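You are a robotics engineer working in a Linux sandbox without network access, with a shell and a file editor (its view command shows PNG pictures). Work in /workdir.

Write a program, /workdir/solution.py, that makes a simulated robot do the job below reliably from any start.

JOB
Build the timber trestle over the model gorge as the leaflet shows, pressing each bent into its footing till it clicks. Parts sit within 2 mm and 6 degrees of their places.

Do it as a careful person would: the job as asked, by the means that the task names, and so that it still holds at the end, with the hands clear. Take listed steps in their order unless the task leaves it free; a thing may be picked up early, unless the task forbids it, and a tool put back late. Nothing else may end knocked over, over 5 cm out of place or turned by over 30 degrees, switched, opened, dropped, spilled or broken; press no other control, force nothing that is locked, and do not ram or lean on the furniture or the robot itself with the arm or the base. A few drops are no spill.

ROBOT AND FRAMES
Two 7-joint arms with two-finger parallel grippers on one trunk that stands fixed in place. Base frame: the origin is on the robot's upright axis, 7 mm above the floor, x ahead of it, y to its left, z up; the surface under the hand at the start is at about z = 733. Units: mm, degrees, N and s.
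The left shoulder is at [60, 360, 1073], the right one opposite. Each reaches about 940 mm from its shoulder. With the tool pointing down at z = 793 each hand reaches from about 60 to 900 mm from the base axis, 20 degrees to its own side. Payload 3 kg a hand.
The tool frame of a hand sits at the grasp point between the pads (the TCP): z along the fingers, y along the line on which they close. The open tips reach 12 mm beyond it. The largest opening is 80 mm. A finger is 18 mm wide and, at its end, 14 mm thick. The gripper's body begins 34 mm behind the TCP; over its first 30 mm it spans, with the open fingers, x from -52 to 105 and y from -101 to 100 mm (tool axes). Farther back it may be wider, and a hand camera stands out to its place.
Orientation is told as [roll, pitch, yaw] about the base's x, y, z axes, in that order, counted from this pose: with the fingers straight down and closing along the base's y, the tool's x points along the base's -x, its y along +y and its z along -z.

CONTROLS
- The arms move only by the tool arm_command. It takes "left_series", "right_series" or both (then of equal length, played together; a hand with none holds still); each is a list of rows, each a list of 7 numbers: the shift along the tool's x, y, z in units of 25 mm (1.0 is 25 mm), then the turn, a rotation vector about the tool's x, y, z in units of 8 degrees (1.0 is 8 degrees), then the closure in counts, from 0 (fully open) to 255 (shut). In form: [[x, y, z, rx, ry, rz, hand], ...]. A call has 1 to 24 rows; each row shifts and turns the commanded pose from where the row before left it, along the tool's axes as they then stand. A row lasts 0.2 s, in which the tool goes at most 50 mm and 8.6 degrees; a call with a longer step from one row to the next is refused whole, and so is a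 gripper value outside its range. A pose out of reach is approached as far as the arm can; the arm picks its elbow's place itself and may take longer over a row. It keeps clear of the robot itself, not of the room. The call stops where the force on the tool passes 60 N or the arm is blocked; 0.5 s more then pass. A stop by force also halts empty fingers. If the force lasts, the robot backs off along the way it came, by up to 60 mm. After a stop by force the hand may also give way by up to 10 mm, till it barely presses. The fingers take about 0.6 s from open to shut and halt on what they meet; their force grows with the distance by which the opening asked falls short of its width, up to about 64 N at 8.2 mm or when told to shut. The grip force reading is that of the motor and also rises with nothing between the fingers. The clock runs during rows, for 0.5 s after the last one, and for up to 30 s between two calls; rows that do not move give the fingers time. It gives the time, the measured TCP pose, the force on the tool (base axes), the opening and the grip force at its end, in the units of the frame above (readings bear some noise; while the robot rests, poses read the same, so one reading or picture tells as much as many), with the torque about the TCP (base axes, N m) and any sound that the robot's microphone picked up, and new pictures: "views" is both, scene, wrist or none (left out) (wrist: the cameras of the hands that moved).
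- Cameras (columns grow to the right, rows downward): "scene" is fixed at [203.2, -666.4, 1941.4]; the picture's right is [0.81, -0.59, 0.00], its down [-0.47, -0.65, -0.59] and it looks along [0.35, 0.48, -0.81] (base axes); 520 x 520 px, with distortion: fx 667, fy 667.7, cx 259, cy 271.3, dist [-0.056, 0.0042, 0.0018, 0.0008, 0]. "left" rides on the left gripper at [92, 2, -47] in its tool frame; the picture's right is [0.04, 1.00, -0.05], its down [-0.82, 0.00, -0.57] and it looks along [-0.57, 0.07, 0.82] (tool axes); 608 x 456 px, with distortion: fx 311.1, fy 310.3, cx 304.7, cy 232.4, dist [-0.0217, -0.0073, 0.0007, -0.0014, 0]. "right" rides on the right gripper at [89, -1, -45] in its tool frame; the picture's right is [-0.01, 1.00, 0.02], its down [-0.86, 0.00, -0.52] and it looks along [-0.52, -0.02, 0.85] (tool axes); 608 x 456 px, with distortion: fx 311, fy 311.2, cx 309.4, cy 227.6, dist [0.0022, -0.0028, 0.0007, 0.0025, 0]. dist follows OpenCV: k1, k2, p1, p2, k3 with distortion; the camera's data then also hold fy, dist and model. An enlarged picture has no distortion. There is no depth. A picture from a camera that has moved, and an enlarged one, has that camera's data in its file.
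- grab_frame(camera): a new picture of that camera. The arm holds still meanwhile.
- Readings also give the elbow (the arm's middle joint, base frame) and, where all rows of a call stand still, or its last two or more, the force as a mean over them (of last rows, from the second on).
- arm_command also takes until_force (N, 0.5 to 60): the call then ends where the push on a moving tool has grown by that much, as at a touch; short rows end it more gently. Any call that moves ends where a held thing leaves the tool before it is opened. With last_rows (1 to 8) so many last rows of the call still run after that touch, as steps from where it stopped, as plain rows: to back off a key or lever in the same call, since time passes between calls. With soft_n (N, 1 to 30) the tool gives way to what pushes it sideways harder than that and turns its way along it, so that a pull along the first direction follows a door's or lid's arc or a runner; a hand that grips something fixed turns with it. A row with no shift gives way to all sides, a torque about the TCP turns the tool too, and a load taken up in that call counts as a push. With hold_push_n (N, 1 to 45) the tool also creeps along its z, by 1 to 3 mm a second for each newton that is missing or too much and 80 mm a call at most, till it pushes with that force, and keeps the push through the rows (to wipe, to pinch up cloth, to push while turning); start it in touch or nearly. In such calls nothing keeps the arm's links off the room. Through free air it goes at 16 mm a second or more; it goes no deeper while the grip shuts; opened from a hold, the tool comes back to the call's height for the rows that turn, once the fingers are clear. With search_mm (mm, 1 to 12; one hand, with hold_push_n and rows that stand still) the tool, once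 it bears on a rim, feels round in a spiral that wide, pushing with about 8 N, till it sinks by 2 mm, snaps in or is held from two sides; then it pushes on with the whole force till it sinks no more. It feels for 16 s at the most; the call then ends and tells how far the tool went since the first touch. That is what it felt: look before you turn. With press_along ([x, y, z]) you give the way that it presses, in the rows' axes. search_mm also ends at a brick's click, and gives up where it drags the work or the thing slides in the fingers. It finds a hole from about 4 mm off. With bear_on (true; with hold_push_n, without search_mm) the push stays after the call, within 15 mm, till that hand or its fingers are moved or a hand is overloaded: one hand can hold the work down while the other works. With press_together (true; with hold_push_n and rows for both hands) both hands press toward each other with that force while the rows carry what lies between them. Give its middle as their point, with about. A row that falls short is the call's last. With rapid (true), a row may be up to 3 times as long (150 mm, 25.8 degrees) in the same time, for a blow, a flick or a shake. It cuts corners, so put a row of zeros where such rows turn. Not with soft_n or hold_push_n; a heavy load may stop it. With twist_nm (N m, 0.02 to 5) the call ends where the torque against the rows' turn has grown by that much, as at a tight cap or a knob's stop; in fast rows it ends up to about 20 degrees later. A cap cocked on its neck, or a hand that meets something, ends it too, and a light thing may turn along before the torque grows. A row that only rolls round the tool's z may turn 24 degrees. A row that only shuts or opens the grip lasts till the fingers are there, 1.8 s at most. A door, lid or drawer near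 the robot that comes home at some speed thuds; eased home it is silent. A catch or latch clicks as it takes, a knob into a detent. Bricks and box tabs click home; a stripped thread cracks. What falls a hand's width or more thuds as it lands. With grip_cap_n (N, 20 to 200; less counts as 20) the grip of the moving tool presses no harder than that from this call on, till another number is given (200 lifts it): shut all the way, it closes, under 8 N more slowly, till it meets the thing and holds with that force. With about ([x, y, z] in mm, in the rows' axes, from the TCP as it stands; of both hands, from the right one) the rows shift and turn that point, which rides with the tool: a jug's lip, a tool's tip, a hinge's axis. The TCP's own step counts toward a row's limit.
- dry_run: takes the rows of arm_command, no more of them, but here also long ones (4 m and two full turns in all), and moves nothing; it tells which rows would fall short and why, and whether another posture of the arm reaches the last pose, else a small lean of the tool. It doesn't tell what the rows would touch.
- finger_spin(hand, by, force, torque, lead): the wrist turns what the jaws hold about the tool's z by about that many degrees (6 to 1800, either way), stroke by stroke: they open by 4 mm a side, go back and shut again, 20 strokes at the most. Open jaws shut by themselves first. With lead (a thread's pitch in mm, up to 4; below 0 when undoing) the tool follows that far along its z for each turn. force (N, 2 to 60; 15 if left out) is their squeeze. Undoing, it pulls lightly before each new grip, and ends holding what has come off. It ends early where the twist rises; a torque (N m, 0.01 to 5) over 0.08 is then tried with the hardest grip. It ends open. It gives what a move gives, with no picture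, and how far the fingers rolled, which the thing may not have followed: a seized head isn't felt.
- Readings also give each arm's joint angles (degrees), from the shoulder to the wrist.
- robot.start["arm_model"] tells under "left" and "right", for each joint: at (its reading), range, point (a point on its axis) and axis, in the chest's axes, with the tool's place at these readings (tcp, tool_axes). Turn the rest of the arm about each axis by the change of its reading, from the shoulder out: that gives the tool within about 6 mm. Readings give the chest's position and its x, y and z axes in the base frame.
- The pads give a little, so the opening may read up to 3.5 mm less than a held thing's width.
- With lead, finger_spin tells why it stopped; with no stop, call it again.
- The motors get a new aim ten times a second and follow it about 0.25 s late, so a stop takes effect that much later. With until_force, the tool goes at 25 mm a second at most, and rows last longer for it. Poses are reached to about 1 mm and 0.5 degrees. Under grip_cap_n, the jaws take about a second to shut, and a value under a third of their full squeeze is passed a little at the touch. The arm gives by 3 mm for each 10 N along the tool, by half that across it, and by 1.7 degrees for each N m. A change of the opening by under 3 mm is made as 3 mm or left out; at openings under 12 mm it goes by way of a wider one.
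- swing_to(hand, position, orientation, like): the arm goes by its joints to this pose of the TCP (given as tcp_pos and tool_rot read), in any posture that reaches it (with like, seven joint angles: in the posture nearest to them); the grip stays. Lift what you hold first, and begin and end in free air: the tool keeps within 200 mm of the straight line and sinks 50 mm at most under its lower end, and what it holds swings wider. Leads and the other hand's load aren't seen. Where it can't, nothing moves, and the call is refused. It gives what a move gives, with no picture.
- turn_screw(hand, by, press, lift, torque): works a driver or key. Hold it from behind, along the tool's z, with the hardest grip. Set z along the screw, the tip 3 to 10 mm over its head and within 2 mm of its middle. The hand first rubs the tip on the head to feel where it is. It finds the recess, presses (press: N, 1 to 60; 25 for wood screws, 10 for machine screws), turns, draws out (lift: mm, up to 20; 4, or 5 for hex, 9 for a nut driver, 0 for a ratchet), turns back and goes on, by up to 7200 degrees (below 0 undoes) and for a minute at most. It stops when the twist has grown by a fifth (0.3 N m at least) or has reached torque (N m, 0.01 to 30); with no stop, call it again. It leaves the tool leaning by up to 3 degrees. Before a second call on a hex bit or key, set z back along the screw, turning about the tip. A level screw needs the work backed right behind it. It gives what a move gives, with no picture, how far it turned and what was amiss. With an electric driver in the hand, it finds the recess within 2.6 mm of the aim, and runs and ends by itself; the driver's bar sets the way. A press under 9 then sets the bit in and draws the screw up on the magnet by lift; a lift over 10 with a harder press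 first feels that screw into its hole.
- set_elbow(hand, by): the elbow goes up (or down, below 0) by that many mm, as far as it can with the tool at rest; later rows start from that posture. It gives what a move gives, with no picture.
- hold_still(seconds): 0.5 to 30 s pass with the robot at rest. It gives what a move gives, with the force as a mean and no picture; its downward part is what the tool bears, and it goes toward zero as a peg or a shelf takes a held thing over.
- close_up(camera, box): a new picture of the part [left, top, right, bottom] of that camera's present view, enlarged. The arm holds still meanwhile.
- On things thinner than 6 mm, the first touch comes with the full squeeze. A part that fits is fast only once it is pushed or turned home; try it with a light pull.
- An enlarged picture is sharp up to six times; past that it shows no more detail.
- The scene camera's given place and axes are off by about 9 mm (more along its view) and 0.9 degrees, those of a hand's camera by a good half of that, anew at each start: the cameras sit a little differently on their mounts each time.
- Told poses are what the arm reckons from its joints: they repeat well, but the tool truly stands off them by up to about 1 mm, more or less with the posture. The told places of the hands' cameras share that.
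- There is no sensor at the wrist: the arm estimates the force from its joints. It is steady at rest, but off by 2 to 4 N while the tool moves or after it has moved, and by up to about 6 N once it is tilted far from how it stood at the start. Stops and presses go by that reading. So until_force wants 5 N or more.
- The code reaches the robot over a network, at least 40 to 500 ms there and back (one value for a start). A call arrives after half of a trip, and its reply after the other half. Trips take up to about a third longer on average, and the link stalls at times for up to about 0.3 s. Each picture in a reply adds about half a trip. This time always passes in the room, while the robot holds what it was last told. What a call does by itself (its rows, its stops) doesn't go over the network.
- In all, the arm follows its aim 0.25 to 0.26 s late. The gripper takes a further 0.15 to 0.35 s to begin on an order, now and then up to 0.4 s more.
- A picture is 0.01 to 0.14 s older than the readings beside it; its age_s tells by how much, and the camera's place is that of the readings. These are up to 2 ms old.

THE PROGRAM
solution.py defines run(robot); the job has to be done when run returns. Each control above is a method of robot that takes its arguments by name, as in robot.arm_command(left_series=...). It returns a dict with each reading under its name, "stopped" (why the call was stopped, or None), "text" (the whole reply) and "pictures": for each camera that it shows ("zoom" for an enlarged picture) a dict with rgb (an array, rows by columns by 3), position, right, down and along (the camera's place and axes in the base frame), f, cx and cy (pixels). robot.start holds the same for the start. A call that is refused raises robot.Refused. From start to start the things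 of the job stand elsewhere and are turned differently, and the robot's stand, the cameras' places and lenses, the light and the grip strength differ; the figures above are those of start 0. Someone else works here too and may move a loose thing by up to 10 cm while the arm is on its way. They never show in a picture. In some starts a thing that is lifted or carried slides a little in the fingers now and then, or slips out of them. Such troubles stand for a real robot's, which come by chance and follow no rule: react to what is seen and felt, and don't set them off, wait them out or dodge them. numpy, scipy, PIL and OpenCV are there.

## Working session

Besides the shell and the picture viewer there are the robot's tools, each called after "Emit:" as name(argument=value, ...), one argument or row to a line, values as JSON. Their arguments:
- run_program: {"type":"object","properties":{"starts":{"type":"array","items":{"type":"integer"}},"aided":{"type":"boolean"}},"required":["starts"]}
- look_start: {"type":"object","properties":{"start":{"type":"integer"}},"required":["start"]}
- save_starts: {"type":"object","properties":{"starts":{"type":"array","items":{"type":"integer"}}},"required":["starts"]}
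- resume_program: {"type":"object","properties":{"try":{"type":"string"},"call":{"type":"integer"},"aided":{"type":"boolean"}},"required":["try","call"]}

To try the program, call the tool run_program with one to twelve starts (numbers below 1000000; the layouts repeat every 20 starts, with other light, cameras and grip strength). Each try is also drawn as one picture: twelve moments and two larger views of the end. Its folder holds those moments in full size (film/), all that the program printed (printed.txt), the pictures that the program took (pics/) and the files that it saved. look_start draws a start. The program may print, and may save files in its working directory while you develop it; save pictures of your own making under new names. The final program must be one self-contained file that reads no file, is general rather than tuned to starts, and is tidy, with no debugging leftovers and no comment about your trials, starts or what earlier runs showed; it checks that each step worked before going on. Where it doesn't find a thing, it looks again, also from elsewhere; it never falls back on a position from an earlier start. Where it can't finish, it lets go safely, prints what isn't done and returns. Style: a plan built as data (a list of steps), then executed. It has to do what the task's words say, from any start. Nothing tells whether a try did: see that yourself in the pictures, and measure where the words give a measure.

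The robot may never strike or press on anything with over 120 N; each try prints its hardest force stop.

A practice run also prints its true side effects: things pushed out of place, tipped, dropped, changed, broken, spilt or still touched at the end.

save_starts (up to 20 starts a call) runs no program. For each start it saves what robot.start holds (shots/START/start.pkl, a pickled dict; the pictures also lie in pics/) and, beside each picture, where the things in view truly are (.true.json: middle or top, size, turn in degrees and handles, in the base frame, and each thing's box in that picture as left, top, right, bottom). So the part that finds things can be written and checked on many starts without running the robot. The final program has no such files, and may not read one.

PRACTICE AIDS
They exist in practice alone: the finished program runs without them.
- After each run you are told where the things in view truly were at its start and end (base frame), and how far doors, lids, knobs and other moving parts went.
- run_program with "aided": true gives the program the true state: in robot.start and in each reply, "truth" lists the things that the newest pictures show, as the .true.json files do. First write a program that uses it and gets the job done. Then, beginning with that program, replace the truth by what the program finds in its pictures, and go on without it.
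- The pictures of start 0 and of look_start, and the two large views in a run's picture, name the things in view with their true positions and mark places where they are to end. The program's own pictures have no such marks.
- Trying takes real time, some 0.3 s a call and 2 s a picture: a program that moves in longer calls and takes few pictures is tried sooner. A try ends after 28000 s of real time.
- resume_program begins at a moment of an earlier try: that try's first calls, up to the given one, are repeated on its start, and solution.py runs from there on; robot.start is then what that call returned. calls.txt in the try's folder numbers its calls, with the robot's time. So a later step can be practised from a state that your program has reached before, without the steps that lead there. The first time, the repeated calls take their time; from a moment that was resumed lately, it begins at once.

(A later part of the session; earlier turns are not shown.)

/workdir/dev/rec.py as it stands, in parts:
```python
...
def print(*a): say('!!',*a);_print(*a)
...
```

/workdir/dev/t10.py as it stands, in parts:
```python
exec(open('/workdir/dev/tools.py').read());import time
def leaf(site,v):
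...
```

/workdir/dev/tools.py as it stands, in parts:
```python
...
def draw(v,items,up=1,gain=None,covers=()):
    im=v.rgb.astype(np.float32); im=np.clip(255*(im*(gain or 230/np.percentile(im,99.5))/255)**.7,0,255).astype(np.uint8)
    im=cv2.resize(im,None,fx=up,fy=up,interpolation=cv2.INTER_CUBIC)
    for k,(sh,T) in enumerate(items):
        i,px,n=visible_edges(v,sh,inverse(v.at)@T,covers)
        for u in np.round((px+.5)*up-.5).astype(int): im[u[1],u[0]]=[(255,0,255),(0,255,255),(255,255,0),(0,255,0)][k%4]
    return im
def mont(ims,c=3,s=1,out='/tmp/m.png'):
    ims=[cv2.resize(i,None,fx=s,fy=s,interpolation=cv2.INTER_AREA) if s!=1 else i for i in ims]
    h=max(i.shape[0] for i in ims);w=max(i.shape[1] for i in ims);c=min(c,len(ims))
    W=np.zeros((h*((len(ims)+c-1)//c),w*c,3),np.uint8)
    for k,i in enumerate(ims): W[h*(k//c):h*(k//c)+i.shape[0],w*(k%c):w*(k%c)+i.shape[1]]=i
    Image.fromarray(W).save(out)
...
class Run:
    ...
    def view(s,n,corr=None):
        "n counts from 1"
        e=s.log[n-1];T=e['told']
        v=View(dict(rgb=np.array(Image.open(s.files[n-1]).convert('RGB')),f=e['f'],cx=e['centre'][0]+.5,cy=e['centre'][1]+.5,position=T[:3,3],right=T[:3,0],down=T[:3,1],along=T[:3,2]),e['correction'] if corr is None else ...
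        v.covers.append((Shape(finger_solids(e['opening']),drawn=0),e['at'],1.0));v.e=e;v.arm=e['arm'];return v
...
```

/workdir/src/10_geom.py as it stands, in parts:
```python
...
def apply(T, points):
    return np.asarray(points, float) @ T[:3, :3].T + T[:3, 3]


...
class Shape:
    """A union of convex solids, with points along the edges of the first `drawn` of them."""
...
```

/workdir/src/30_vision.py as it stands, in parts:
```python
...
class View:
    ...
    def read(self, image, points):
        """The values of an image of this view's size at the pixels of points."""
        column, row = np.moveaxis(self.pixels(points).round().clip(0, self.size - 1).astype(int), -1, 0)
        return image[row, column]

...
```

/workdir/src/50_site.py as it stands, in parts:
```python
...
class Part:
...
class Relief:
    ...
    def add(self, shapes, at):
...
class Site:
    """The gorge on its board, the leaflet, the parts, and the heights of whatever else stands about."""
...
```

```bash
        raise Setback("it does not go in")

    def misfit(self, part, goal):
        """How far a part is seen to be from its place, in mm and degrees."""
        kind = part.kind
        views = self.views_round(apply(goal, kind.shape.middle + (kind.hull.corners - kind.shape.middle) * (1 + 25 / kind.shape.radius)), 2)
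        drift = self.drift(views, part, [(kind.hull, goal, 0.5)])
        turn = np.degrees(1 / kind.shape.radius)
        at, fit = fit_pose(kind.shape, views, drift @ goal, (1, 1, 1, turn, turn, turn), (2, 1.2, 0.8, 0.5),
                           self.site.covers(part), tries=5)
        part.at = inverse(drift) @ at
        say('   check', fit.values, round(fit.score, 2))
        return gap(part.at @ pose(kind.shape.middle), goal @ pose(kind.shape.middle)) if fit.score > 0.4 else (np.inf, np.inf)

    def build(self, step):
        site, kind = self.site, self.site.kinds[step.part]
        rests = 0
        for _ in range(8):
            goal = site.at @ pose(site.scale * np.array(step.place))
            try:
                grasp = self.choose_grasp(self.locate(kind), goal, rests < 3)
                take = grasp.part.at @ grasp.hold
                say(step, grasp.arm.name, 'price', round(grasp.price, 1), 'from', grasp.part.middle, round(lean(grasp.part.at)), grasp.arm.attitude(take), grasp.arm.attitude(grasp.goal @ grasp.hold), round(grasp.opening - grasp.width))
                self.pick(grasp)
                if gap(grasp.goal, goal)[0] > 1:
                    self.set_down(grasp)
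                    rests += 1
                    continue
                self.seat(grasp, step)
                distance, angle = self.misfit(grasp.part, grasp.goal)
                grasp.part.built = True
                return
            except Setback as setback:
                print(f"{step}: {setback}")
        raise Setback(f"{step} could not be built in")


def run(robot):
    builder = Builder(robot)
    try:
        builder.find_gorge()
        say('gorge', builder.site.at[:3, 3], heading(builder.site.at), builder.site.scale, [round(s.weight ** .5, 2) for s in builder.sightings])
        plan = make_plan(builder.read_leaflet())
        builder.site.find_clutter(builder.survey())
        say([(p.kind.name, *p.middle.round().astype(int).tolist(), round(p.fit.score, 2)) for p in builder.site.parts])
        for step in plan:
            builder.build(step)
    except Setback as setback:
        print(f"Not done: {setback}")
    for arm in list(builder.busy):
        builder.park(arm)
E
python3 - <<'E'
p='/workdir/src/70_build.py';s=open(p).read()
s=s.replace('''class Surveyor:''','''# Where the left camera stands and what it faces, in the gorge's frame. The right one mirrors it.
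CALIBRATION_VIEWS = (((-140, 30, 250), (0, 30, 30)), ((-120, -70, 260), (0, -70, 30)), ((-110, 170, 290), (0, 150, 30)),
                     ((-35, 100, 260), (0, 10, 30)), ((-140, -70, 230), (0, 20, 30)), ((-90, 20, 230), (0, 0, 30)),
                     ((-170, 90, 280), (0, 40, 30)))
SURVEY_VIEWS = (((-190, 90, 370), (-30, 170, 0)), ((-170, 340, 370), (-30, 250, 0)), ((60, 260, 370), (0, 150, 0)))


class Surveyor:''')
open(p,'w').write(s)
p='/workdir/src/50_site.py';s=open(p).read()
s=s.replace("    built: bool = False\n","    built: bool = False\n    doubt: float = 45.0\n")
s=s.replace('''    def covers(self''','''    def add_leaflet(self, at, scale):
        self.leaflet = Shape([apply(at, scale * slab([(-3, -5), (185, -5), (185, 249), (143.5, 249)], -200, 200))], drawn=0)
        self.ground.add([self.leaflet], np.eye(4))

    def covers(self''')
open(p,'w').write(s)
p='/workdir/src/20_kit.py';s=open(p).read()
s=s.replace("def gorge_shape","@lru_cache(None)\ndef gorge_shape")
open(p,'w').write(s)
E
cat > dev/rec.py <<'E'

# ---- development recorder (not part of the final program)
import pickle as _pk, time as _time
np.set_printoptions(precision=2,suppress=True,linewidth=200)
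_LOG=[];_TXT=[];_B=[];_T0=_time.time()
def say(*a): _TXT.append(f'[{len(_LOG):3} {_time.time()-_T0:4.0f}] '+' '.join(map(str,a)))
_print=print
def print(*a): say('!!',*a);_print(*a)
_shoot=Arm.shoot
def _rec_shoot(self,*a,**k):
    v=_shoot(self,*a,**k);s=_B[0].site
    _LOG.append(dict(arm=self.name,told=v.told,f=v.f,centre=v.centre,at=self.at,opening=self.opening,correction=self.correction,grey=v.grey,fits=[],
        site=s and (s.at,s.scale,s.leaflet and s.leaflet.solids,[(p.kind.name,p.at,p.built) for p in s.parts])))
    v.number=len(_LOG)
    return v
Arm.shoot=_rec_shoot
_fit_edges=fit_edges
def fit_edges(sights,poses_of,*a,**k):
    f=_fit_edges(sights,poses_of,*a,**k)
    for (v,shape,_),T in zip(sights,poses_of(f.values)):
        if hasattr(v,'number'): _LOG[v.number-1]['fits'].append((shape.radius,T,f.score))
    return f
_init=Surveyor.__init__
def _rec_init(self,robot): _B.append(self);_init(self,robot)
Surveyor.__init__=_rec_init
_follow=Arm.follow
def _rec_follow(self,poses,**o):
    r=_follow(self,poses,**o)
    if self.stopped and 'as was asked' not in self.stopped or not self.stopped and not o and gap(self.at,poses[-1])[0]>2.5 or self.heard and 'snap' not in self.heard:
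        say('   ** MOVE',self.name,self.stopped,self.heard,self.at[:3,3],poses[-1][:3,3],self.attitude(poses[-1]),self.force,self.opening)
    return r
Arm.follow=_rec_follow
_find=Site.find_parts
def _rec_find(self,*a,**k):
    r=_find(self,*a,**k);say('   found',*[f'{p.kind.name[:5]}{p.middle.round().astype(int).tolist()}L{lean(p.at):.0f}:{p.fit.score:.2f}' for p in r]);return r
Site.find_parts=_rec_find
_run=run
def run(robot):
    try: _run(robot)
    finally:
        s=_B[0].site
        _pk.dump(dict(views=_LOG,truth=robot.start.get('truth'),extra=None,clutter=s and s.clutter.heights[::3,::3].astype(np.float16)),open('log.pkl','wb'))
        say('cpu',_time.process_time());open('log.txt','w').write('\n'.join(_TXT)+'\n')
E
sed -i '/say(\[(p.kind.name, \*p.middle/d' src/70_build.py
cat > dev/mk.sh <<'E'
cd /workdir; cat src/*.py dev/rec.py > solution.py; python3 -c "import solution"
E
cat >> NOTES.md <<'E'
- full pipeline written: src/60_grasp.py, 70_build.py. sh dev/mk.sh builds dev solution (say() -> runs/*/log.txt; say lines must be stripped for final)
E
sh dev/mk.sh; wc solution.py
```

```text
 1570  9561 78659 solution.py
```

Emit:
run_program(
  starts=[2],
)

```text
start 2: the program ran to its end; ended at 3848 s after 1862 calls; force stops 0; side effects: none; picture: runs/012_start2/film.png
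truly, at the start (base frame, mm): stone abutment middle [708.0, -310.0, 765.0], turned -70.0 degrees; fire barrel platform middle [538.0, 122.0, 766.0], turned -153.0 degrees; stone abutment middle [808.0, -241.0, 751.0], turned -136.0 degrees; fire barrel platform middle [497.0, 2.0, 752.0], turned -9.0 degrees; stringer span middle [542.0, -246.0, 762.0], turned -92.0 degrees; stringer span middle [600.0, -249.0, 762.0], turned -92.0 degrees; stringer span middle [657.0, -251.0, 762.0], turned -92.0 degrees; bridge track middle [581.0, -6.0, 769.0], turned -93.0 degrees; short trestle bent middle [595.0, 275.0, 777.0], turned -92.0 degrees; medium trestle bent middle [706.0, 221.0, 786.0], turned 88.0 degrees; tall trestle bent middle [599.0, 166.0, 793.0], turned 104.0 degrees; medium trestle bent middle [690.0, 256.0, 786.0], turned 78.0 degrees; short trestle bent middle [599.0, 246.0, 777.0], turned 87.0 degrees; model gorge middle [663.0, -10.0, 791.0], turned -92.0 degrees; trestle board middle [642.0, -9.0, 753.0], turned -92.0 degrees
truly, at the end (base frame, mm): stone abutment middle [657.0, -147.0, 830.0], turned -93.0 degrees; fire barrel platform middle [538.0, 122.0, 766.0], turned -153.0 degrees; stone abutment middle [670.0, 127.0, 830.0], turned -91.0 degrees; fire barrel platform middle [497.0, 2.0, 752.0], turned -9.0 degrees; stringer span middle [663.0, -10.0, 845.0], turned -93.0 degrees; stringer span middle [668.0, 89.0, 845.0], turned -93.0 degrees; stringer span middle [659.0, -108.0, 846.0], turned -92.0 degrees; bridge track middle [581.0, -6.0, 769.0], turned -93.0 degrees; short trestle bent middle [668.0, 89.0, 822.0], turned -93.0 degrees; medium trestle bent middle [666.0, 40.0, 812.0], turned 87.0 degrees; tall trestle bent middle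 [663.0, -10.0, 805.0], turned 87.0 degrees; medium trestle bent middle [661.0, -59.0, 812.0], turned 87.0 degrees; short trestle bent middle [659.0, -108.0, 823.0], turned 87.0 degrees
the left short bent: no loose short bent was found
the left short bent: no loose short bent was found
the left short bent: no loose short bent was found
the left short bent: no loose short bent was found
the right stringer: it does not go in
the right stringer: no loose stringer was found
the right stringer: no loose stringer was found
the right stringer: no loose stringer was found
the right stringer: no loose stringer was found
the right stringer: no loose stringer was found
the right stringer: no loose stringer was found
the right stringer: no loose stringer was found
Not done: the right stringer could not be built in
```

```bash
cd /workdir; cut -c1-220 runs/012_start2/log.txt | grep -v "found *$" | head -190; tail -2 runs/012_start2/log.txt
```

```text
[ 11   46] gorge [663.52 -10.32 755.03] -2.452366619396718 0.9871344539796452 [0.45, 0.95, 0.95, 0.95, 0.94, 0.92, 0.98, 0.96, 0.96, 0.96, 0.92]
[ 18   83]    found track[581, -6, 764]L0:0.56 strin[658, -252, 761]L0:0.82 strin[600, -249, 761]L0:0.78 strin[543, -247, 761]L0:0.72 mediu[708, 221, 785]L0:0.63 tall [600, 166, 792]L0:0.55 platf[498, 1, 750]L0:0.68 plat
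[ 21  106]    found tall [600, 165, 792]L0:0.43 platf[538, 120, 764]L1:0.63
[ 24  135]    found mediu[691, 256, 785]L0:0.47 short[598, 244, 776]L0:0.53 tall [599, 165, 792]L0:0.44 platf[539, 121, 765]L0:0.65
[ 27  157]    found tall [599, 165, 792]L0:0.46 platf[538, 121, 764]L0:0.57
[ 30  175]    found tall [599, 165, 791]L0:0.53 platf[537, 120, 764]L1:0.58
[ 33  192]    found tall [598, 164, 791]L0:0.54 platf[540, 120, 767]L0:0.57
[ 36  210]    found short[599, 244, 774]L0:0.67 tall [599, 164, 792]L0:0.57 platf[537, 120, 764]L1:0.61
[ 36  219] the middle tall bent right price 1.3 from [598.61 163.91 792.18] 0 [-0.21 -0.05 13.96] [-0.01 -0.18 -2.45] 12
[ 37  222]    pregrasp 50 [-0.1   1.59  0.17  0.11  0.01  0.07] 0.86
[ 37  227]    at grasp [ 0.01 -0.49  0.64]
[ 37  229]    closed 6.8 7.9 [-0.1  1.2  0.2]
[ 38  234]    in hand [-0.18 -0.48 -0.15 -1.32 -0.83 -0.05] 0.82 [506]
[ 38  234]    drift [-0.3   0.47  0.38 -0.05  0.01 -0.03] 0.97 1532
[ 38  242]    touch [0.21 0.28 5.93] [0.21 0.08 1.63] [-0.34 -0.34 -0.15] [0.  1.3 0.2] 
[ 38  247]    press 30 [1.01 0.48 0.43] [ 0.24 -0.77 -0.06] [-1.2  1.2  2.4] heard: snap 6.8
[ 40  255]    drift [-0.17  0.36  0.66 -0.18 -0.01 -0.06] 0.87 2324
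[ 40  256]    check [ 0.79 -0.52 -0.24 -0.54 -0.24 -0.05] 0.47
[ 40  258]    ** MOVE right None  [ 328.  -500.4 1068.4] [ 330. -500. 1070.] [ 0.  0. -0.] [-0.2  1.7  0.3] 80.0
[ 43  274]    found mediu[707, 220, 785]L1:0.43 mediu[691, 255, 785]L0:0.44
[ 46  299]    found mediu[691, 255, 785]L0:0.59 mediu[707, 220, 785]L0:0.56
[ 46  306] the right medium bent left price 1.2 from [691.1  255.36 785.03] 0 [  0.26  -0.06 -12.34] [ 0.01  0.17 -2.45] 12
[ 47  309]    pregrasp 50 [-0.63  0.3  -0.28 -0.12  0.07  0.17] 0.8
[ 47  314]    at grasp [ 0.11 -0.45  0.42]
[ 47  316]    closed 6.8 7.9 [-0.1  0.2  2.1]
[ 48  322]    in hand [-0.63  0.01 -0.65 -0.43 -0.25 -0.24] 0.76 [447]
[ 48  322]    drift [ 0.33  0.33 -0.02 -0.05  0.    0.04] 0.45 2998
[ 48  327]    touch [ 0.05 -0.16  5.95] [ 0.05 -0.36  3.55] [-0.11  0.18  0.05] [-1.4  0.8  1.6] 
[ 49  329]    in hand [ 0.07  0.03 -0.1   0.08 -0.06 -0.05] 0.78 [447]
[ 49  330]    drift [ 0.28  0.18 -0.17 -0.04  0.    0.06] 0.44 2939
[ 49  337]    touch [-0.39 -0.56  5.71] [-0.09 -0.86  4.01] [ 0.19 -0.09  0.08] [1.5 1.  0.9] 
[ 50  340]    in hand [ 0.13 -0.01 -0.13  0.02  0.04  0.01] 0.75 [447]
[ 50  340]    drift [ 0.46  0.28 -0.07 -0.02  0.    0.04] 0.43 2951
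[ 50  347]    touch [-0.48 -0.36  6.15] [-0.28 -0.46  4.05] [-0.24  0.17  0.09] [-0.2  0.6  0.9] 
[ 51  350]    in hand [-0.1  -0.02  0.05  0.06  0.07  0.04] 0.77 [460]
[ 51  350]    drift [ 0.32  0.19 -0.15 -0.04  0.    0.04] 0.42 2970
[ 51  355]    touch [ 0.06 -0.1   5.68] [ 0.46 -0.2   1.88] [ 0.11 -0.08  0.05] [0.7 0.7 0.8] 
[ 51  360]    press 30 [ 0.46 -0.4   0.88] [-0.11 -0.47 -0.04] [-2.   2.1  3.8] heard: snap 6.8
[ 51  375]    ** MOVE left None  [ 331.6  502.2 1070.7] [ 330.  500. 1070.] [0. 0. 0.] [0.2 0.4 0.9] 80.0
[ 53  379]    drift [ 0.52  0.04  0.59 -0.11 -0.02 -0.02] 0.52 5162
[ 53  380]    check [ 0.24  0.1  -0.1   0.34 -0.1   0.01] 0.6
[ 53  383] the left medium bent left price 1.4 from [706.91 219.99 785.3 ] 0 [-0.15  0.01 -2.48] [ 0.01  0.16 -2.45] 12
[ 53  386]    ** MOVE left None  [707.  219.8 860.6] [706.84 220.07 863.18] [-0.15  0.01 -2.48] [ 1.5  1.1 -0.2] 80.0
[ 54  386]    pregrasp 50 [-0.21 -0.29  0.17  0.06  0.03  0.05] 0.75
[ 54  390]    at grasp [ 0.14 -0.15  0.35]
[ 54  392]    closed 6.8 7.9 [1.3 0.7 1. ]
[ 55  398]    in hand [-0.46 -0.09 -0.2  -0.18 -1.06 -0.1 ] 0.65 [480]
[ 55  398]    drift [ 0.37 -0.38  0.75 -0.03  0.01 -0.08] 0.58 4189
[ 55  408]    touch [0.57 0.66 5.33] [ 0.77 -0.24  1.33] [0.11 0.17 0.22] [0.5 1.3 0.6] 
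[ 55  413]    press 30 [ 0.87 -0.94  0.23] [-0.   -0.23  0.23] [-0.1  2.4  1.1] heard: snap 6.8
[ 57  421]    drift [ 0.24 -0.55  0.8   0.09 -0.02  0.32] 0.47 4980
[ 57  422]    check [ 0.4   0.6   0.1   0.94 -0.14 -0.19] 0.46
[ 57  424] the right short bent left price 1.9 from [598.94 243.89 774.29] 0 [ 0.28 -0.02 -3.17] [-0.01 -0.26 -2.45] 12
[ 58  426]    pregrasp 50 [ 1.8   0.85  0.68 -0.29 -0.18 -0.17] 0.84
[ 58  432]    at grasp [-0.54  0.19  0.58]
[ 58  434]    closed 6.8 7.9 [-0.9  1.8  1.2]
[ 59  440]    in hand [-0.65 -0.1  -0.29  0.57 -1.39 -0.25] 0.79 [397]
[ 59  440]    drift [-0.23 -0.21  0.51 -0.12  0.01  0.04] 0.55 2586
[ 59  446]    touch [ 0.   -0.07  6.05] [ 0.6  -0.27  3.05] [-0.13  0.37 -0.14] [0.1 1.3 1.3] 
[ 59  450]    press 30 [ 3.9  -0.37  0.35] [-0.66 -0.21  0.07] [2.6 1.  3. ]  6.8
[ 59  456]    press 48 [ 4.1  -2.37 -0.15] [-0.59 -0.81  0.07] [0.6 2.5 6.3]  7.0
[ 59  458]    ** MOVE left None  [ 663.2 -111.4  838.2] [ 659.17 -108.82  838.3 ] [ 0.3   1.07 -2.95] [0.9 2.3 2.4] 12.9
[ 59  467]    ** MOVE left None  [ 332.5  501.7 1073.4] [ 330.  500. 1070.] [0. 0. 0.] [ 0.5  0.4 -0.3] 80.0
[ 61  472]    drift [ 0.1   0.17  0.2  -0.12 -0.    0.09] 0.57 5615
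[ 61  472]    check [ 0.09  0.2   1.14  0.62 -0.18 -0.42] 0.62
[ 67  504]    found track[581, -7, 766]L0:0.53 strin[600, -250, 761]L0:0.80 strin[657, -252, 761]L0:0.82 strin[543, -248, 761]L0:0.70 short[596, 275, 775]L0:0.64 platf[497, 1, 750]L0:0.63 platf[539, 122, 764]L0:0.60 abut
[ 70  523]    found short[596, 273, 776]L0:0.43
[ 70  527]    ** MOVE left None  [569.4 193.  979.3] [567.37 191.62 980.19] [   8.95  -19.88 -209.79] [0.8 0.9 1.5] 80.0
[ 73  537]    found short[596, 275, 777]L0:0.49
[ 76  551]    found short[594, 274, 775]L1:0.43
[ 85  598]    found track[581, -7, 765]L0:0.58 strin[600, -250, 761]L0:0.70 strin[657, -252, 761]L0:0.74 strin[544, -247, 762]L0:0.64 short[596, 275, 775]L0:0.51 platf[497, 1, 750]L0:0.63 platf[538, 122, 764]L0:0.56 abut
[ 88  616]    found short[595, 273, 775]L0:0.53
[ 91  631]    found short[596, 274, 776]L1:0.40
[ 94  645]    found short[597, 274, 776]L0:0.47
[ 97  659]    found short[596, 273, 776]L1:0.47
[100  673]    found short[595, 274, 776]L0:0.44
[103  687]    found short[598, 273, 776]L0:0.44
[106  700]    found short[595, 273, 776]L1:0.51
[109  710]    found short[595, 273, 775]L0:0.54
[112  724]    found short[596, 274, 776]L0:0.45
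[115  738]    found short[597, 274, 776]L0:0.48
[116  745]    ** MOVE left None  [528.8 283.3 997.7] [529.23 282.93 995.22] [0.52 0.81 4.08] [-0.2  1.8  0.5] 80.0
[118  751]    found short[596, 275, 776]L0:0.43
[121  764]    found short[596, 275, 775]L0:0.44
[124  779]    found short[595, 273, 776]L0:0.47
[127  794]    found short[595, 272, 776]L1:0.50
[130  808]    found short[595, 273, 775]L1:0.48
[133  826]    found short[596, 274, 776]L0:0.46
[136  843]    found short[597, 274, 775]L1:0.48
[139  861]    found short[596, 274, 774]L1:0.43
[142  879]    found short[596, 274, 775]L0:0.45
[145  896]    found short[595, 273, 776]L0:0.49
[148  911]    found short[595, 272, 776]L1:0.47
[151  923]    found short[595, 273, 775]L0:0.48
[154  938]    found short[596, 274, 776]L0:0.45
[157  953]    found short[597, 274, 775]L1:0.49
[158  964]    ** MOVE left None  [529.8 283.5 998.1] [529.5  283.19 995.22] [0.52 0.81 4.08] [-0.2  0.4  0.5] 80.0
[160  969]    found short[596, 273, 776]L0:0.50
[163  984]    found short[595, 274, 776]L0:0.44
[166 1000]    found short[595, 273, 776]L0:0.58
[166 1003] the left short bent left price 1.5 from [595.48 272.85 775.63] 0 [-0.35  0.01 -1.39] [-0.   -0.02 -2.45] 12
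[167 1006]    pregrasp 50 [ 0.55  1.53  0.51 -0.21 -0.04 -0.11] 0.77
[167 1013]    at grasp [-0.39 -0.54  0.15]
[167 1015]    closed 6.8 7.9 [0.5 2.9 1.9]
[168 1021]    in hand [-0.16  0.06 -0.22 -1.12 -0.9  -0.44] 0.8 [292]
[168 1021]    drift [ 0.22 -0.13  1.12  0.05  0.03  0.01] 0.47 3734
[168 1033]    touch [-0.14 -0.12  5.38] [ 0.46 -0.22  1.38] [-0.04 -0.31 -0.  ] [0.3 2.  1.3] 
[168 1038]    press 30 [ 0.86 -0.22  0.38] [-0.15 -0.4  -0.4 ] [-1.2  2.7  4.8] heard: snap 6.8
[170 1048]    drift [ 0.46 -0.63  1.58  0.03  0.03  0.21] 0.48 4093
[170 1048]    check [ 0.82  0.54 -0.17  1.83 -0.28 -0.14] 0.46
[170 1054]    ** MOVE right None  [ 770.4 -215.2  990.3] [ 771.94 -218.73  988.61] [ -1.24   1.21 -33.23] [-0.1  2.1 -1. ] 80.0
[173 1066]    found abutm[809, -240, 749]L2:0.60
[173 1077] the left abutment right price 39.5 from [ 808.9  -240.41  749.15] 2 [ 6.26 -7.85 43.95] [ 8.67 -0.37 87.55] 12
[174 1080]    pregrasp 50 [-0.39 -0.04  1.15  0.52  0.25 -0.02] 0.9
[174 1087]    at grasp [-0.48 -0.19  0.23]
[174 1088]    closed 40.7 41.5 [0.3 1.3 1.5]
[175 1097]    in hand [-0.73 -0.08 -0.73  0.02  1.61  0.03] 0.97 [111]
[175 1097]    drift [ 0.02  1.19 -0.49 -0.09 -0.01 -0.  ] 0.41 1212
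[175 1104]    touch [-0.17  0.08  5.23] [-0.17  0.08  1.23] [-0.01 -0.21 -0.01] [-0.4  1.3  0.8] 
[175 1107]    press 14 [0.13 0.08 1.23] [-0.01 -0.21 -0.01] [0.3 1.4 1.4]  40.7
[175 1119]    ** MOVE right None  [ 329.4 -500.1 1066.3] [ 330. -500. 1070.] [ 0.  0. -0.] [-0.4  1.5 -0.2] 79.6
[177 1124]    drift [ 0.48 -0.46 -0.32  0.02 -0.02 -0.03] 0.34 3326
[177 1125]    check [ 0.67 -0.22  1.    0.7  -5.78  1.65] 0.54
[180 1140]    found abutm[709, -310, 764]L0:0.58
[180 1143] the right abutment right price 2.2 from [ 708.54 -310.1   763.78] 0 [ 0.3   0.11 19.7 ] [ 0.01  0.13 -2.45] 12
[181 1146]    pregrasp 50 [-0.78 -0.57  0.38  0.06 -0.44 -0.02] 0.85
[181 1152]    at grasp [-0.21  0.05 -0.1 ]
[181 1154]    closed 19.0 19.7 [0.1 1.2 1.1]
[182 1160]    in hand [-0.12 -0.39 -1.49 -0.01 -2.71 -0.27] 0.91 [138]
[182 1160]    drift [-0.47  0.32  0.23 -0.04  0.01 -0.13] 0.59 1849
[182 1172]    touch [-0.57 -0.62  5.49] [-0.07 -0.02  2.09] [ 0.13 -0.56 -0.15] [0.6 0.6 0.7] 
[182 1175]    press 14 [0.03 0.08 2.09] [ 0.14 -0.46 -0.05] [-1.1  1.6  0.4]  19.0
[184 1183]    drift [ 0.4   0.07  0.33 -0.09 -0.07 -0.19] 0.55 3612
[184 1184]    check [ 0.14 -0.01  0.15 -1.02 -0.05 -0.28] 0.68
[187 1194]    found strin[600, -249, 760]L0:0.76 strin[657, -251, 760]L0:0.66 strin[542, -246, 760]L0:0.67
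[187 1199] the left stringer right price 8.4 from [ 599.8  -248.91  760.27] 0 [-0.   -0.09 87.51] [-0.16  0.01 87.55] 12
[188 1202]    pregrasp 50 [ 0.51  0.1   0.84 -0.1   0.   -0.02] 0.96
[188 1205]    at grasp [0.5  0.07 0.65]
[188 1207]    closed 25.1 25.7 [0.9 1.4 0.8]
[188 1214]    ** MOVE right None  [668.2  85.6 863.9] [667.73  87.82 865.67] [-0.16  0.01 87.55] [ 0.1  1.3 -0.2] 25.1
[189 1215]    in hand [ 0.27 -0.58 -0.6  -0.08  0.18 -0.02] 0.91 [480]
[189 1215]    drift [ 0.45  0.61 -0.27  0.08 -0.03 -0.12] 0.48 1856
[189 1225]    touch [0.11 0.24 4.22] [0.21 0.14 1.02] [-0.29  0.12 -0.11] [-0.8  1.5  0.1] 
[189 1228]    press 14 [0.51 0.14 1.02] [-0.29  0.02 -0.11] [0.  2.1 0.2]  25.1
[191 1244]    drift [ 0.4   0.13  1.78  0.05  0.04 -0.01] 0.49 6199
[191 1244]    check [ 0.84 -1.36 -0.75 -0.18 -0.36 -0.19] 0.82
[191 1250]    ** MOVE left None  [ 332.   501.6 1068.1] [ 330.  500. 1070.] [0. 0. 0.] [0.2 0.2 1.1] 79.6
[191 1251] the middle stringer right price 8.4 from [ 542.38 -246.48  760.45] 0 [ 0.01  0.17 87.45] [-0.12  0.01 87.55] 12
[192 1254]    pregrasp 50 [ 0.88  0.2   0.85 -0.07 -0.02  0.06] 0.96
[192 1260]    at grasp [-0.57 -0.09  0.04]
[192 1262]    closed 25.1 25.7 [-0.2  0.7  1. ]
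[193 1271]    in hand [ 0.49 -0.53 -0.47  0.22  0.2  -0.18] 0.87 [504]
[193 1271]    drift [ 0.38  0.47 -0.17 -0.1  -0.02 -0.16] 0.6 1858
[193 1281]    touch [-0.01 -0.51  4.51] [-0.41 -0.01  1.01] [-0.09 -0.18 -0.01] [0.5 1.2 0.4] 
[193 1285]    press 14 [-0.21  0.09  1.01] [-0.09 -0.18 -0.01] [0.4 1.1 0.1]  25.1
[195 1295]    drift [-1.    0.33  0.3  -0.12 -0.05 -0.14] 0.5 8848
[195 1295]    check [ 0.14 -0.08  0.35 -0.05 -0.1  -0.12] 0.64
[195 1299] the right stringer right price 13.4 from [ 657.33 -251.4   760.23] 0 [-0.01 -0.2  87.49] [-0.1   0.   87.55] 12
[196 1301]    pregrasp 50 [ 0.17 -0.22  0.96 -0.    0.02 -0.01] 0.96
[196 1308]    at grasp [ 0.37 -0.04 -0.18]
[196 1310]    closed 24.5 25.7 [0.5 0.8 0.4]
[197 1316]    in hand [-0.03 -0.6  -0.57  0.01  0.2   0.09] 0.85 [581]
[197 1316]    drift [ 0.15  0.55  0.05  0.02  0.01 -0.03] 0.79 228
[197 1328]    touch [ 0.41 -0.01  4.82] [ 0.51 -0.11  2.22] [ 0.19  0.08 -0.41] [0.1 1.7 0.9] 
[198 1331]    in hand [ 0.   -0.07 -0.04 -0.21 -0.01  0.03] 0.88 [582]
[198 1332]    drift [ 0.33  0.41  0.19 -0.02  0.01  0.01] 0.69 227
[198 1341]    touch [ 0.05 -0.41  4.76] [0.05 0.29 1.86] [-0.07 -0.11  0.03] [-0.1  2.2  0.3] 
[199 1344]    in hand [ 0.01  0.01 -0.01 -0.01 -0.01 -0.02] 0.92 [582]
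[199 1344]    drift [ 0.25  0.67  0.17 -0.    0.01 -0.  ] 0.76 228
[199 1349]    touch [-0.16 -0.16  4.61] [-0.16  0.44  2.21] [-0.07 -0.09  0.06] [-0.1  1.2  0.3] 
[200 1352]    in hand [0.   0.   0.02 0.09 0.03 0.  ] 0.9 [582]
[200 1352]    drift [ 0.13  0.75  0.09 -0.    0.01 -0.05] 0.7 228
[200 1361]    touch [0.02 0.16 4.58] [0.02 0.06 1.78] [-0.1  -0.18  0.21] [-0.9  0.9  0.4] 
[201 1364]    in hand [ 0.01  0.01 -0.02 -0.04 -0.   -0.03] 0.92 [582]
[201 1364]    drift [ 0.08  0.52  0.15  0.    0.   -0.02] 0.71 228
[201 1375]    touch [-0.17 -0.22  4.04] [0.13 0.28 1.84] [ 0.   -0.14 -0.3 ] [-0.3  1.6  0.8] 
[202 1378]    in hand [-0.01  0.01  0.    0.03  0.   -0.01] 0.89 [582]
[202 1378]    drift [ 0.31  0.59  0.09 -0.    0.01 -0.01] 0.71 228
[202 1389]    touch [0.07 0.21 4.19] [0.17 0.61 2.09] [-0.   -0.18 -0.19] [0.4 1.  0.9] 
[202 1395] !! the right stringer: it does not go in
[211 1439]    found track[581, -7, 765]L0:0.67 platf[539, 121, 764]L1:0.69 platf[498, 1, 750]L0:0.69
[217 1480]    found track[581, -7, 765]L0:0.53 platf[497, 1, 750]L0:0.53 platf[538, 122, 764]L0:0.48
[223 1515]    found track[582, -8, 765]L0:0.49 platf[498, 1, 751]L0:0.63 platf[539, 121, 765]L0:0.65
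[225 1530]    ** MOVE left None  [ 716.6  134.6 1062. ] [ 716.71  136.04 1064.34] [  15.84   -3.86 -118.54] [-0.9  1.   2.5] 79.6
[229 1554]    found track[581, -7, 765]L0:0.60 platf[498, 1, 751]L1:0.64 platf[539, 121, 764]L1:0.59
[232 1571]    ** MOVE right None  [ 329.6 -499.7 1072.7] [ 330. -500. 1070.] [ 0.  0. -0.] [-0.1  0.8  0. ] 80.0
[235 1591]    found track[581, -7, 765]L0:0.60 platf[497, 1, 750]L0:0.62 platf[538, 122, 765]L0:0.55
[238 1613]    ** MOVE right None  [ 504.8 -132.8 1083.5] [ 506.17 -134.13 1085.38] [ -2.61  -3.97 -22.85] [-0.1  0.7  0.1] 80.0
[241 1633]    found track[581, -6, 766]L0:0.56 platf[497, 1, 750]L0:0.65 platf[538, 121, 764]L0:0.61
[247 1674]    found track[582, -7, 764]L0:0.56 platf[497, 1, 750]L1:0.63 platf[538, 122, 764]L0:0.58
[487 3079] !! Not done: the right stringer could not be built in
[487 3085] cpu 840.686425083
```

View /workdir/runs/012_start2/film.png

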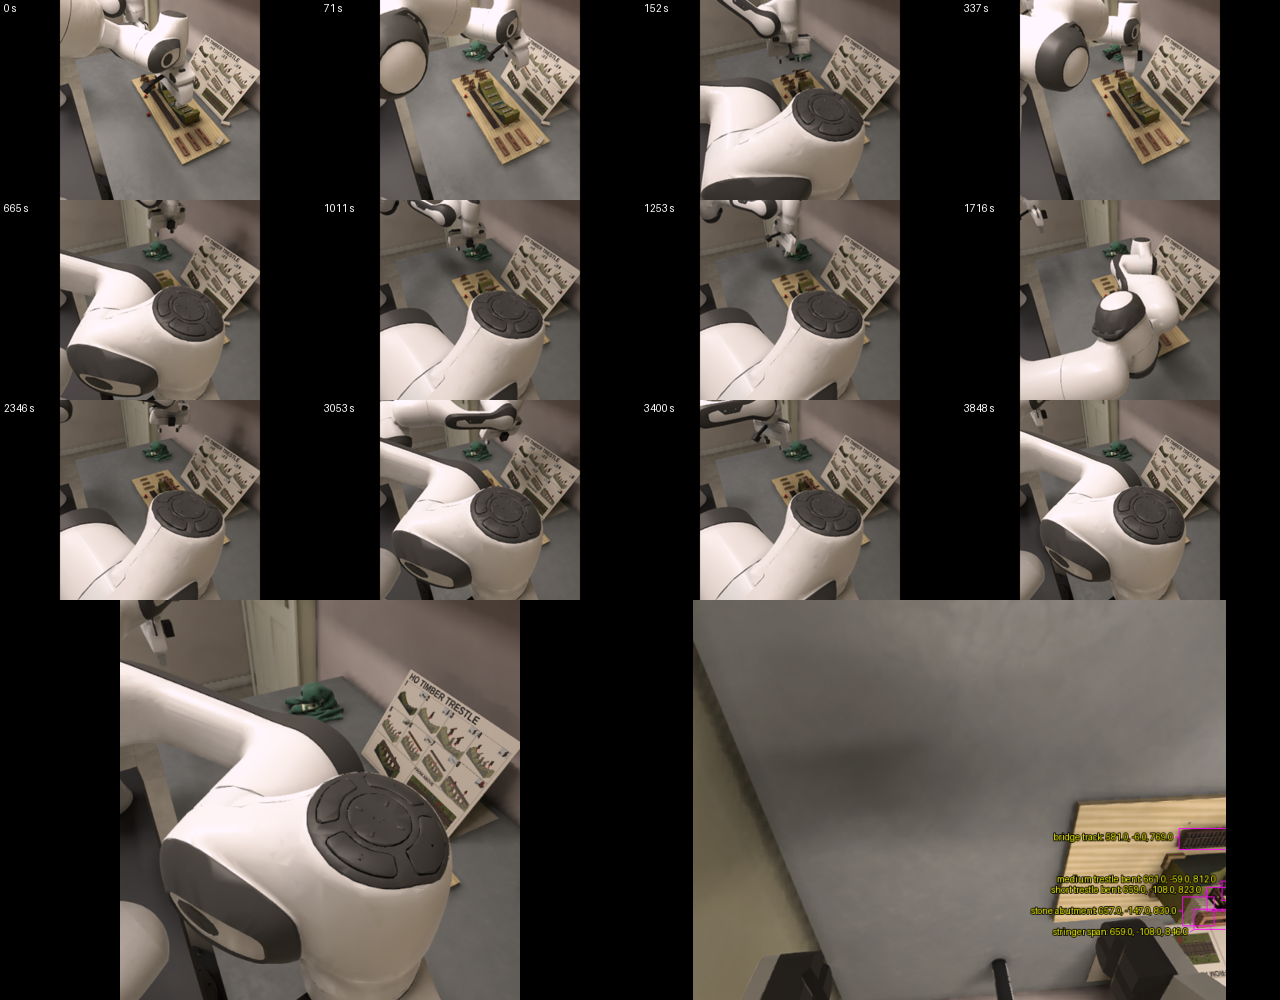

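```bash
cd /workdir && cat >> dev/tools.py <<'E'
def say(*a): print(*a)
def rview(r,n):
    v=r.view(n);v.grey=v.e['grey'];return v
def rsite(r,n):
    at,s,leaf,parts=r.log[n-1]['site'];S=Site(at,s)
    if leaf: S.leaflet=Shape(leaf,drawn=0);S.ground.add([S.leaflet],np.eye(4))
    S.parts=[Part(S.kinds[k],T,built=b) for k,T,b in parts];return S
E
cat > dev/ov.py <<'E'
"ov.py START cols scale n... : recorded views with their best fits (negative n: plain)"
exec(open('/workdir/dev/tools.py').read())
r=Run(int(sys.argv[1]) if sys.argv[1].isdigit() else sys.argv[1]);I=[];S=rsite(r,len(r.log))
shapes={round(s.radius,3):s for s in [S.gorge]+[k.shape for k in S.kinds.values()]}
for n in map(int,sys.argv[4:]):
    v=rview(r,abs(n));items=[]
    for rad,T,sc in sorted(v.e['fits'],key=lambda f:-f[2]) if n>0 else []:
        sh=shapes.get(round(rad,3))
        if sh and sc>.3 and all(s is not sh or np.linalg.norm(apply(v.at@T-U,sh.middle))>15 for s,U in items): items.append((sh,v.at@T))
    im=draw(v,items);cv2.putText(im,str(abs(n)),(5,25),0,.8,(255,0,0),2);I.append(im)
mont(I,int(sys.argv[2]),float(sys.argv[3]))
E
python3 dev/ov.py 2 3 1 38 48 59 175 182 189
```

```text
(no output)
```

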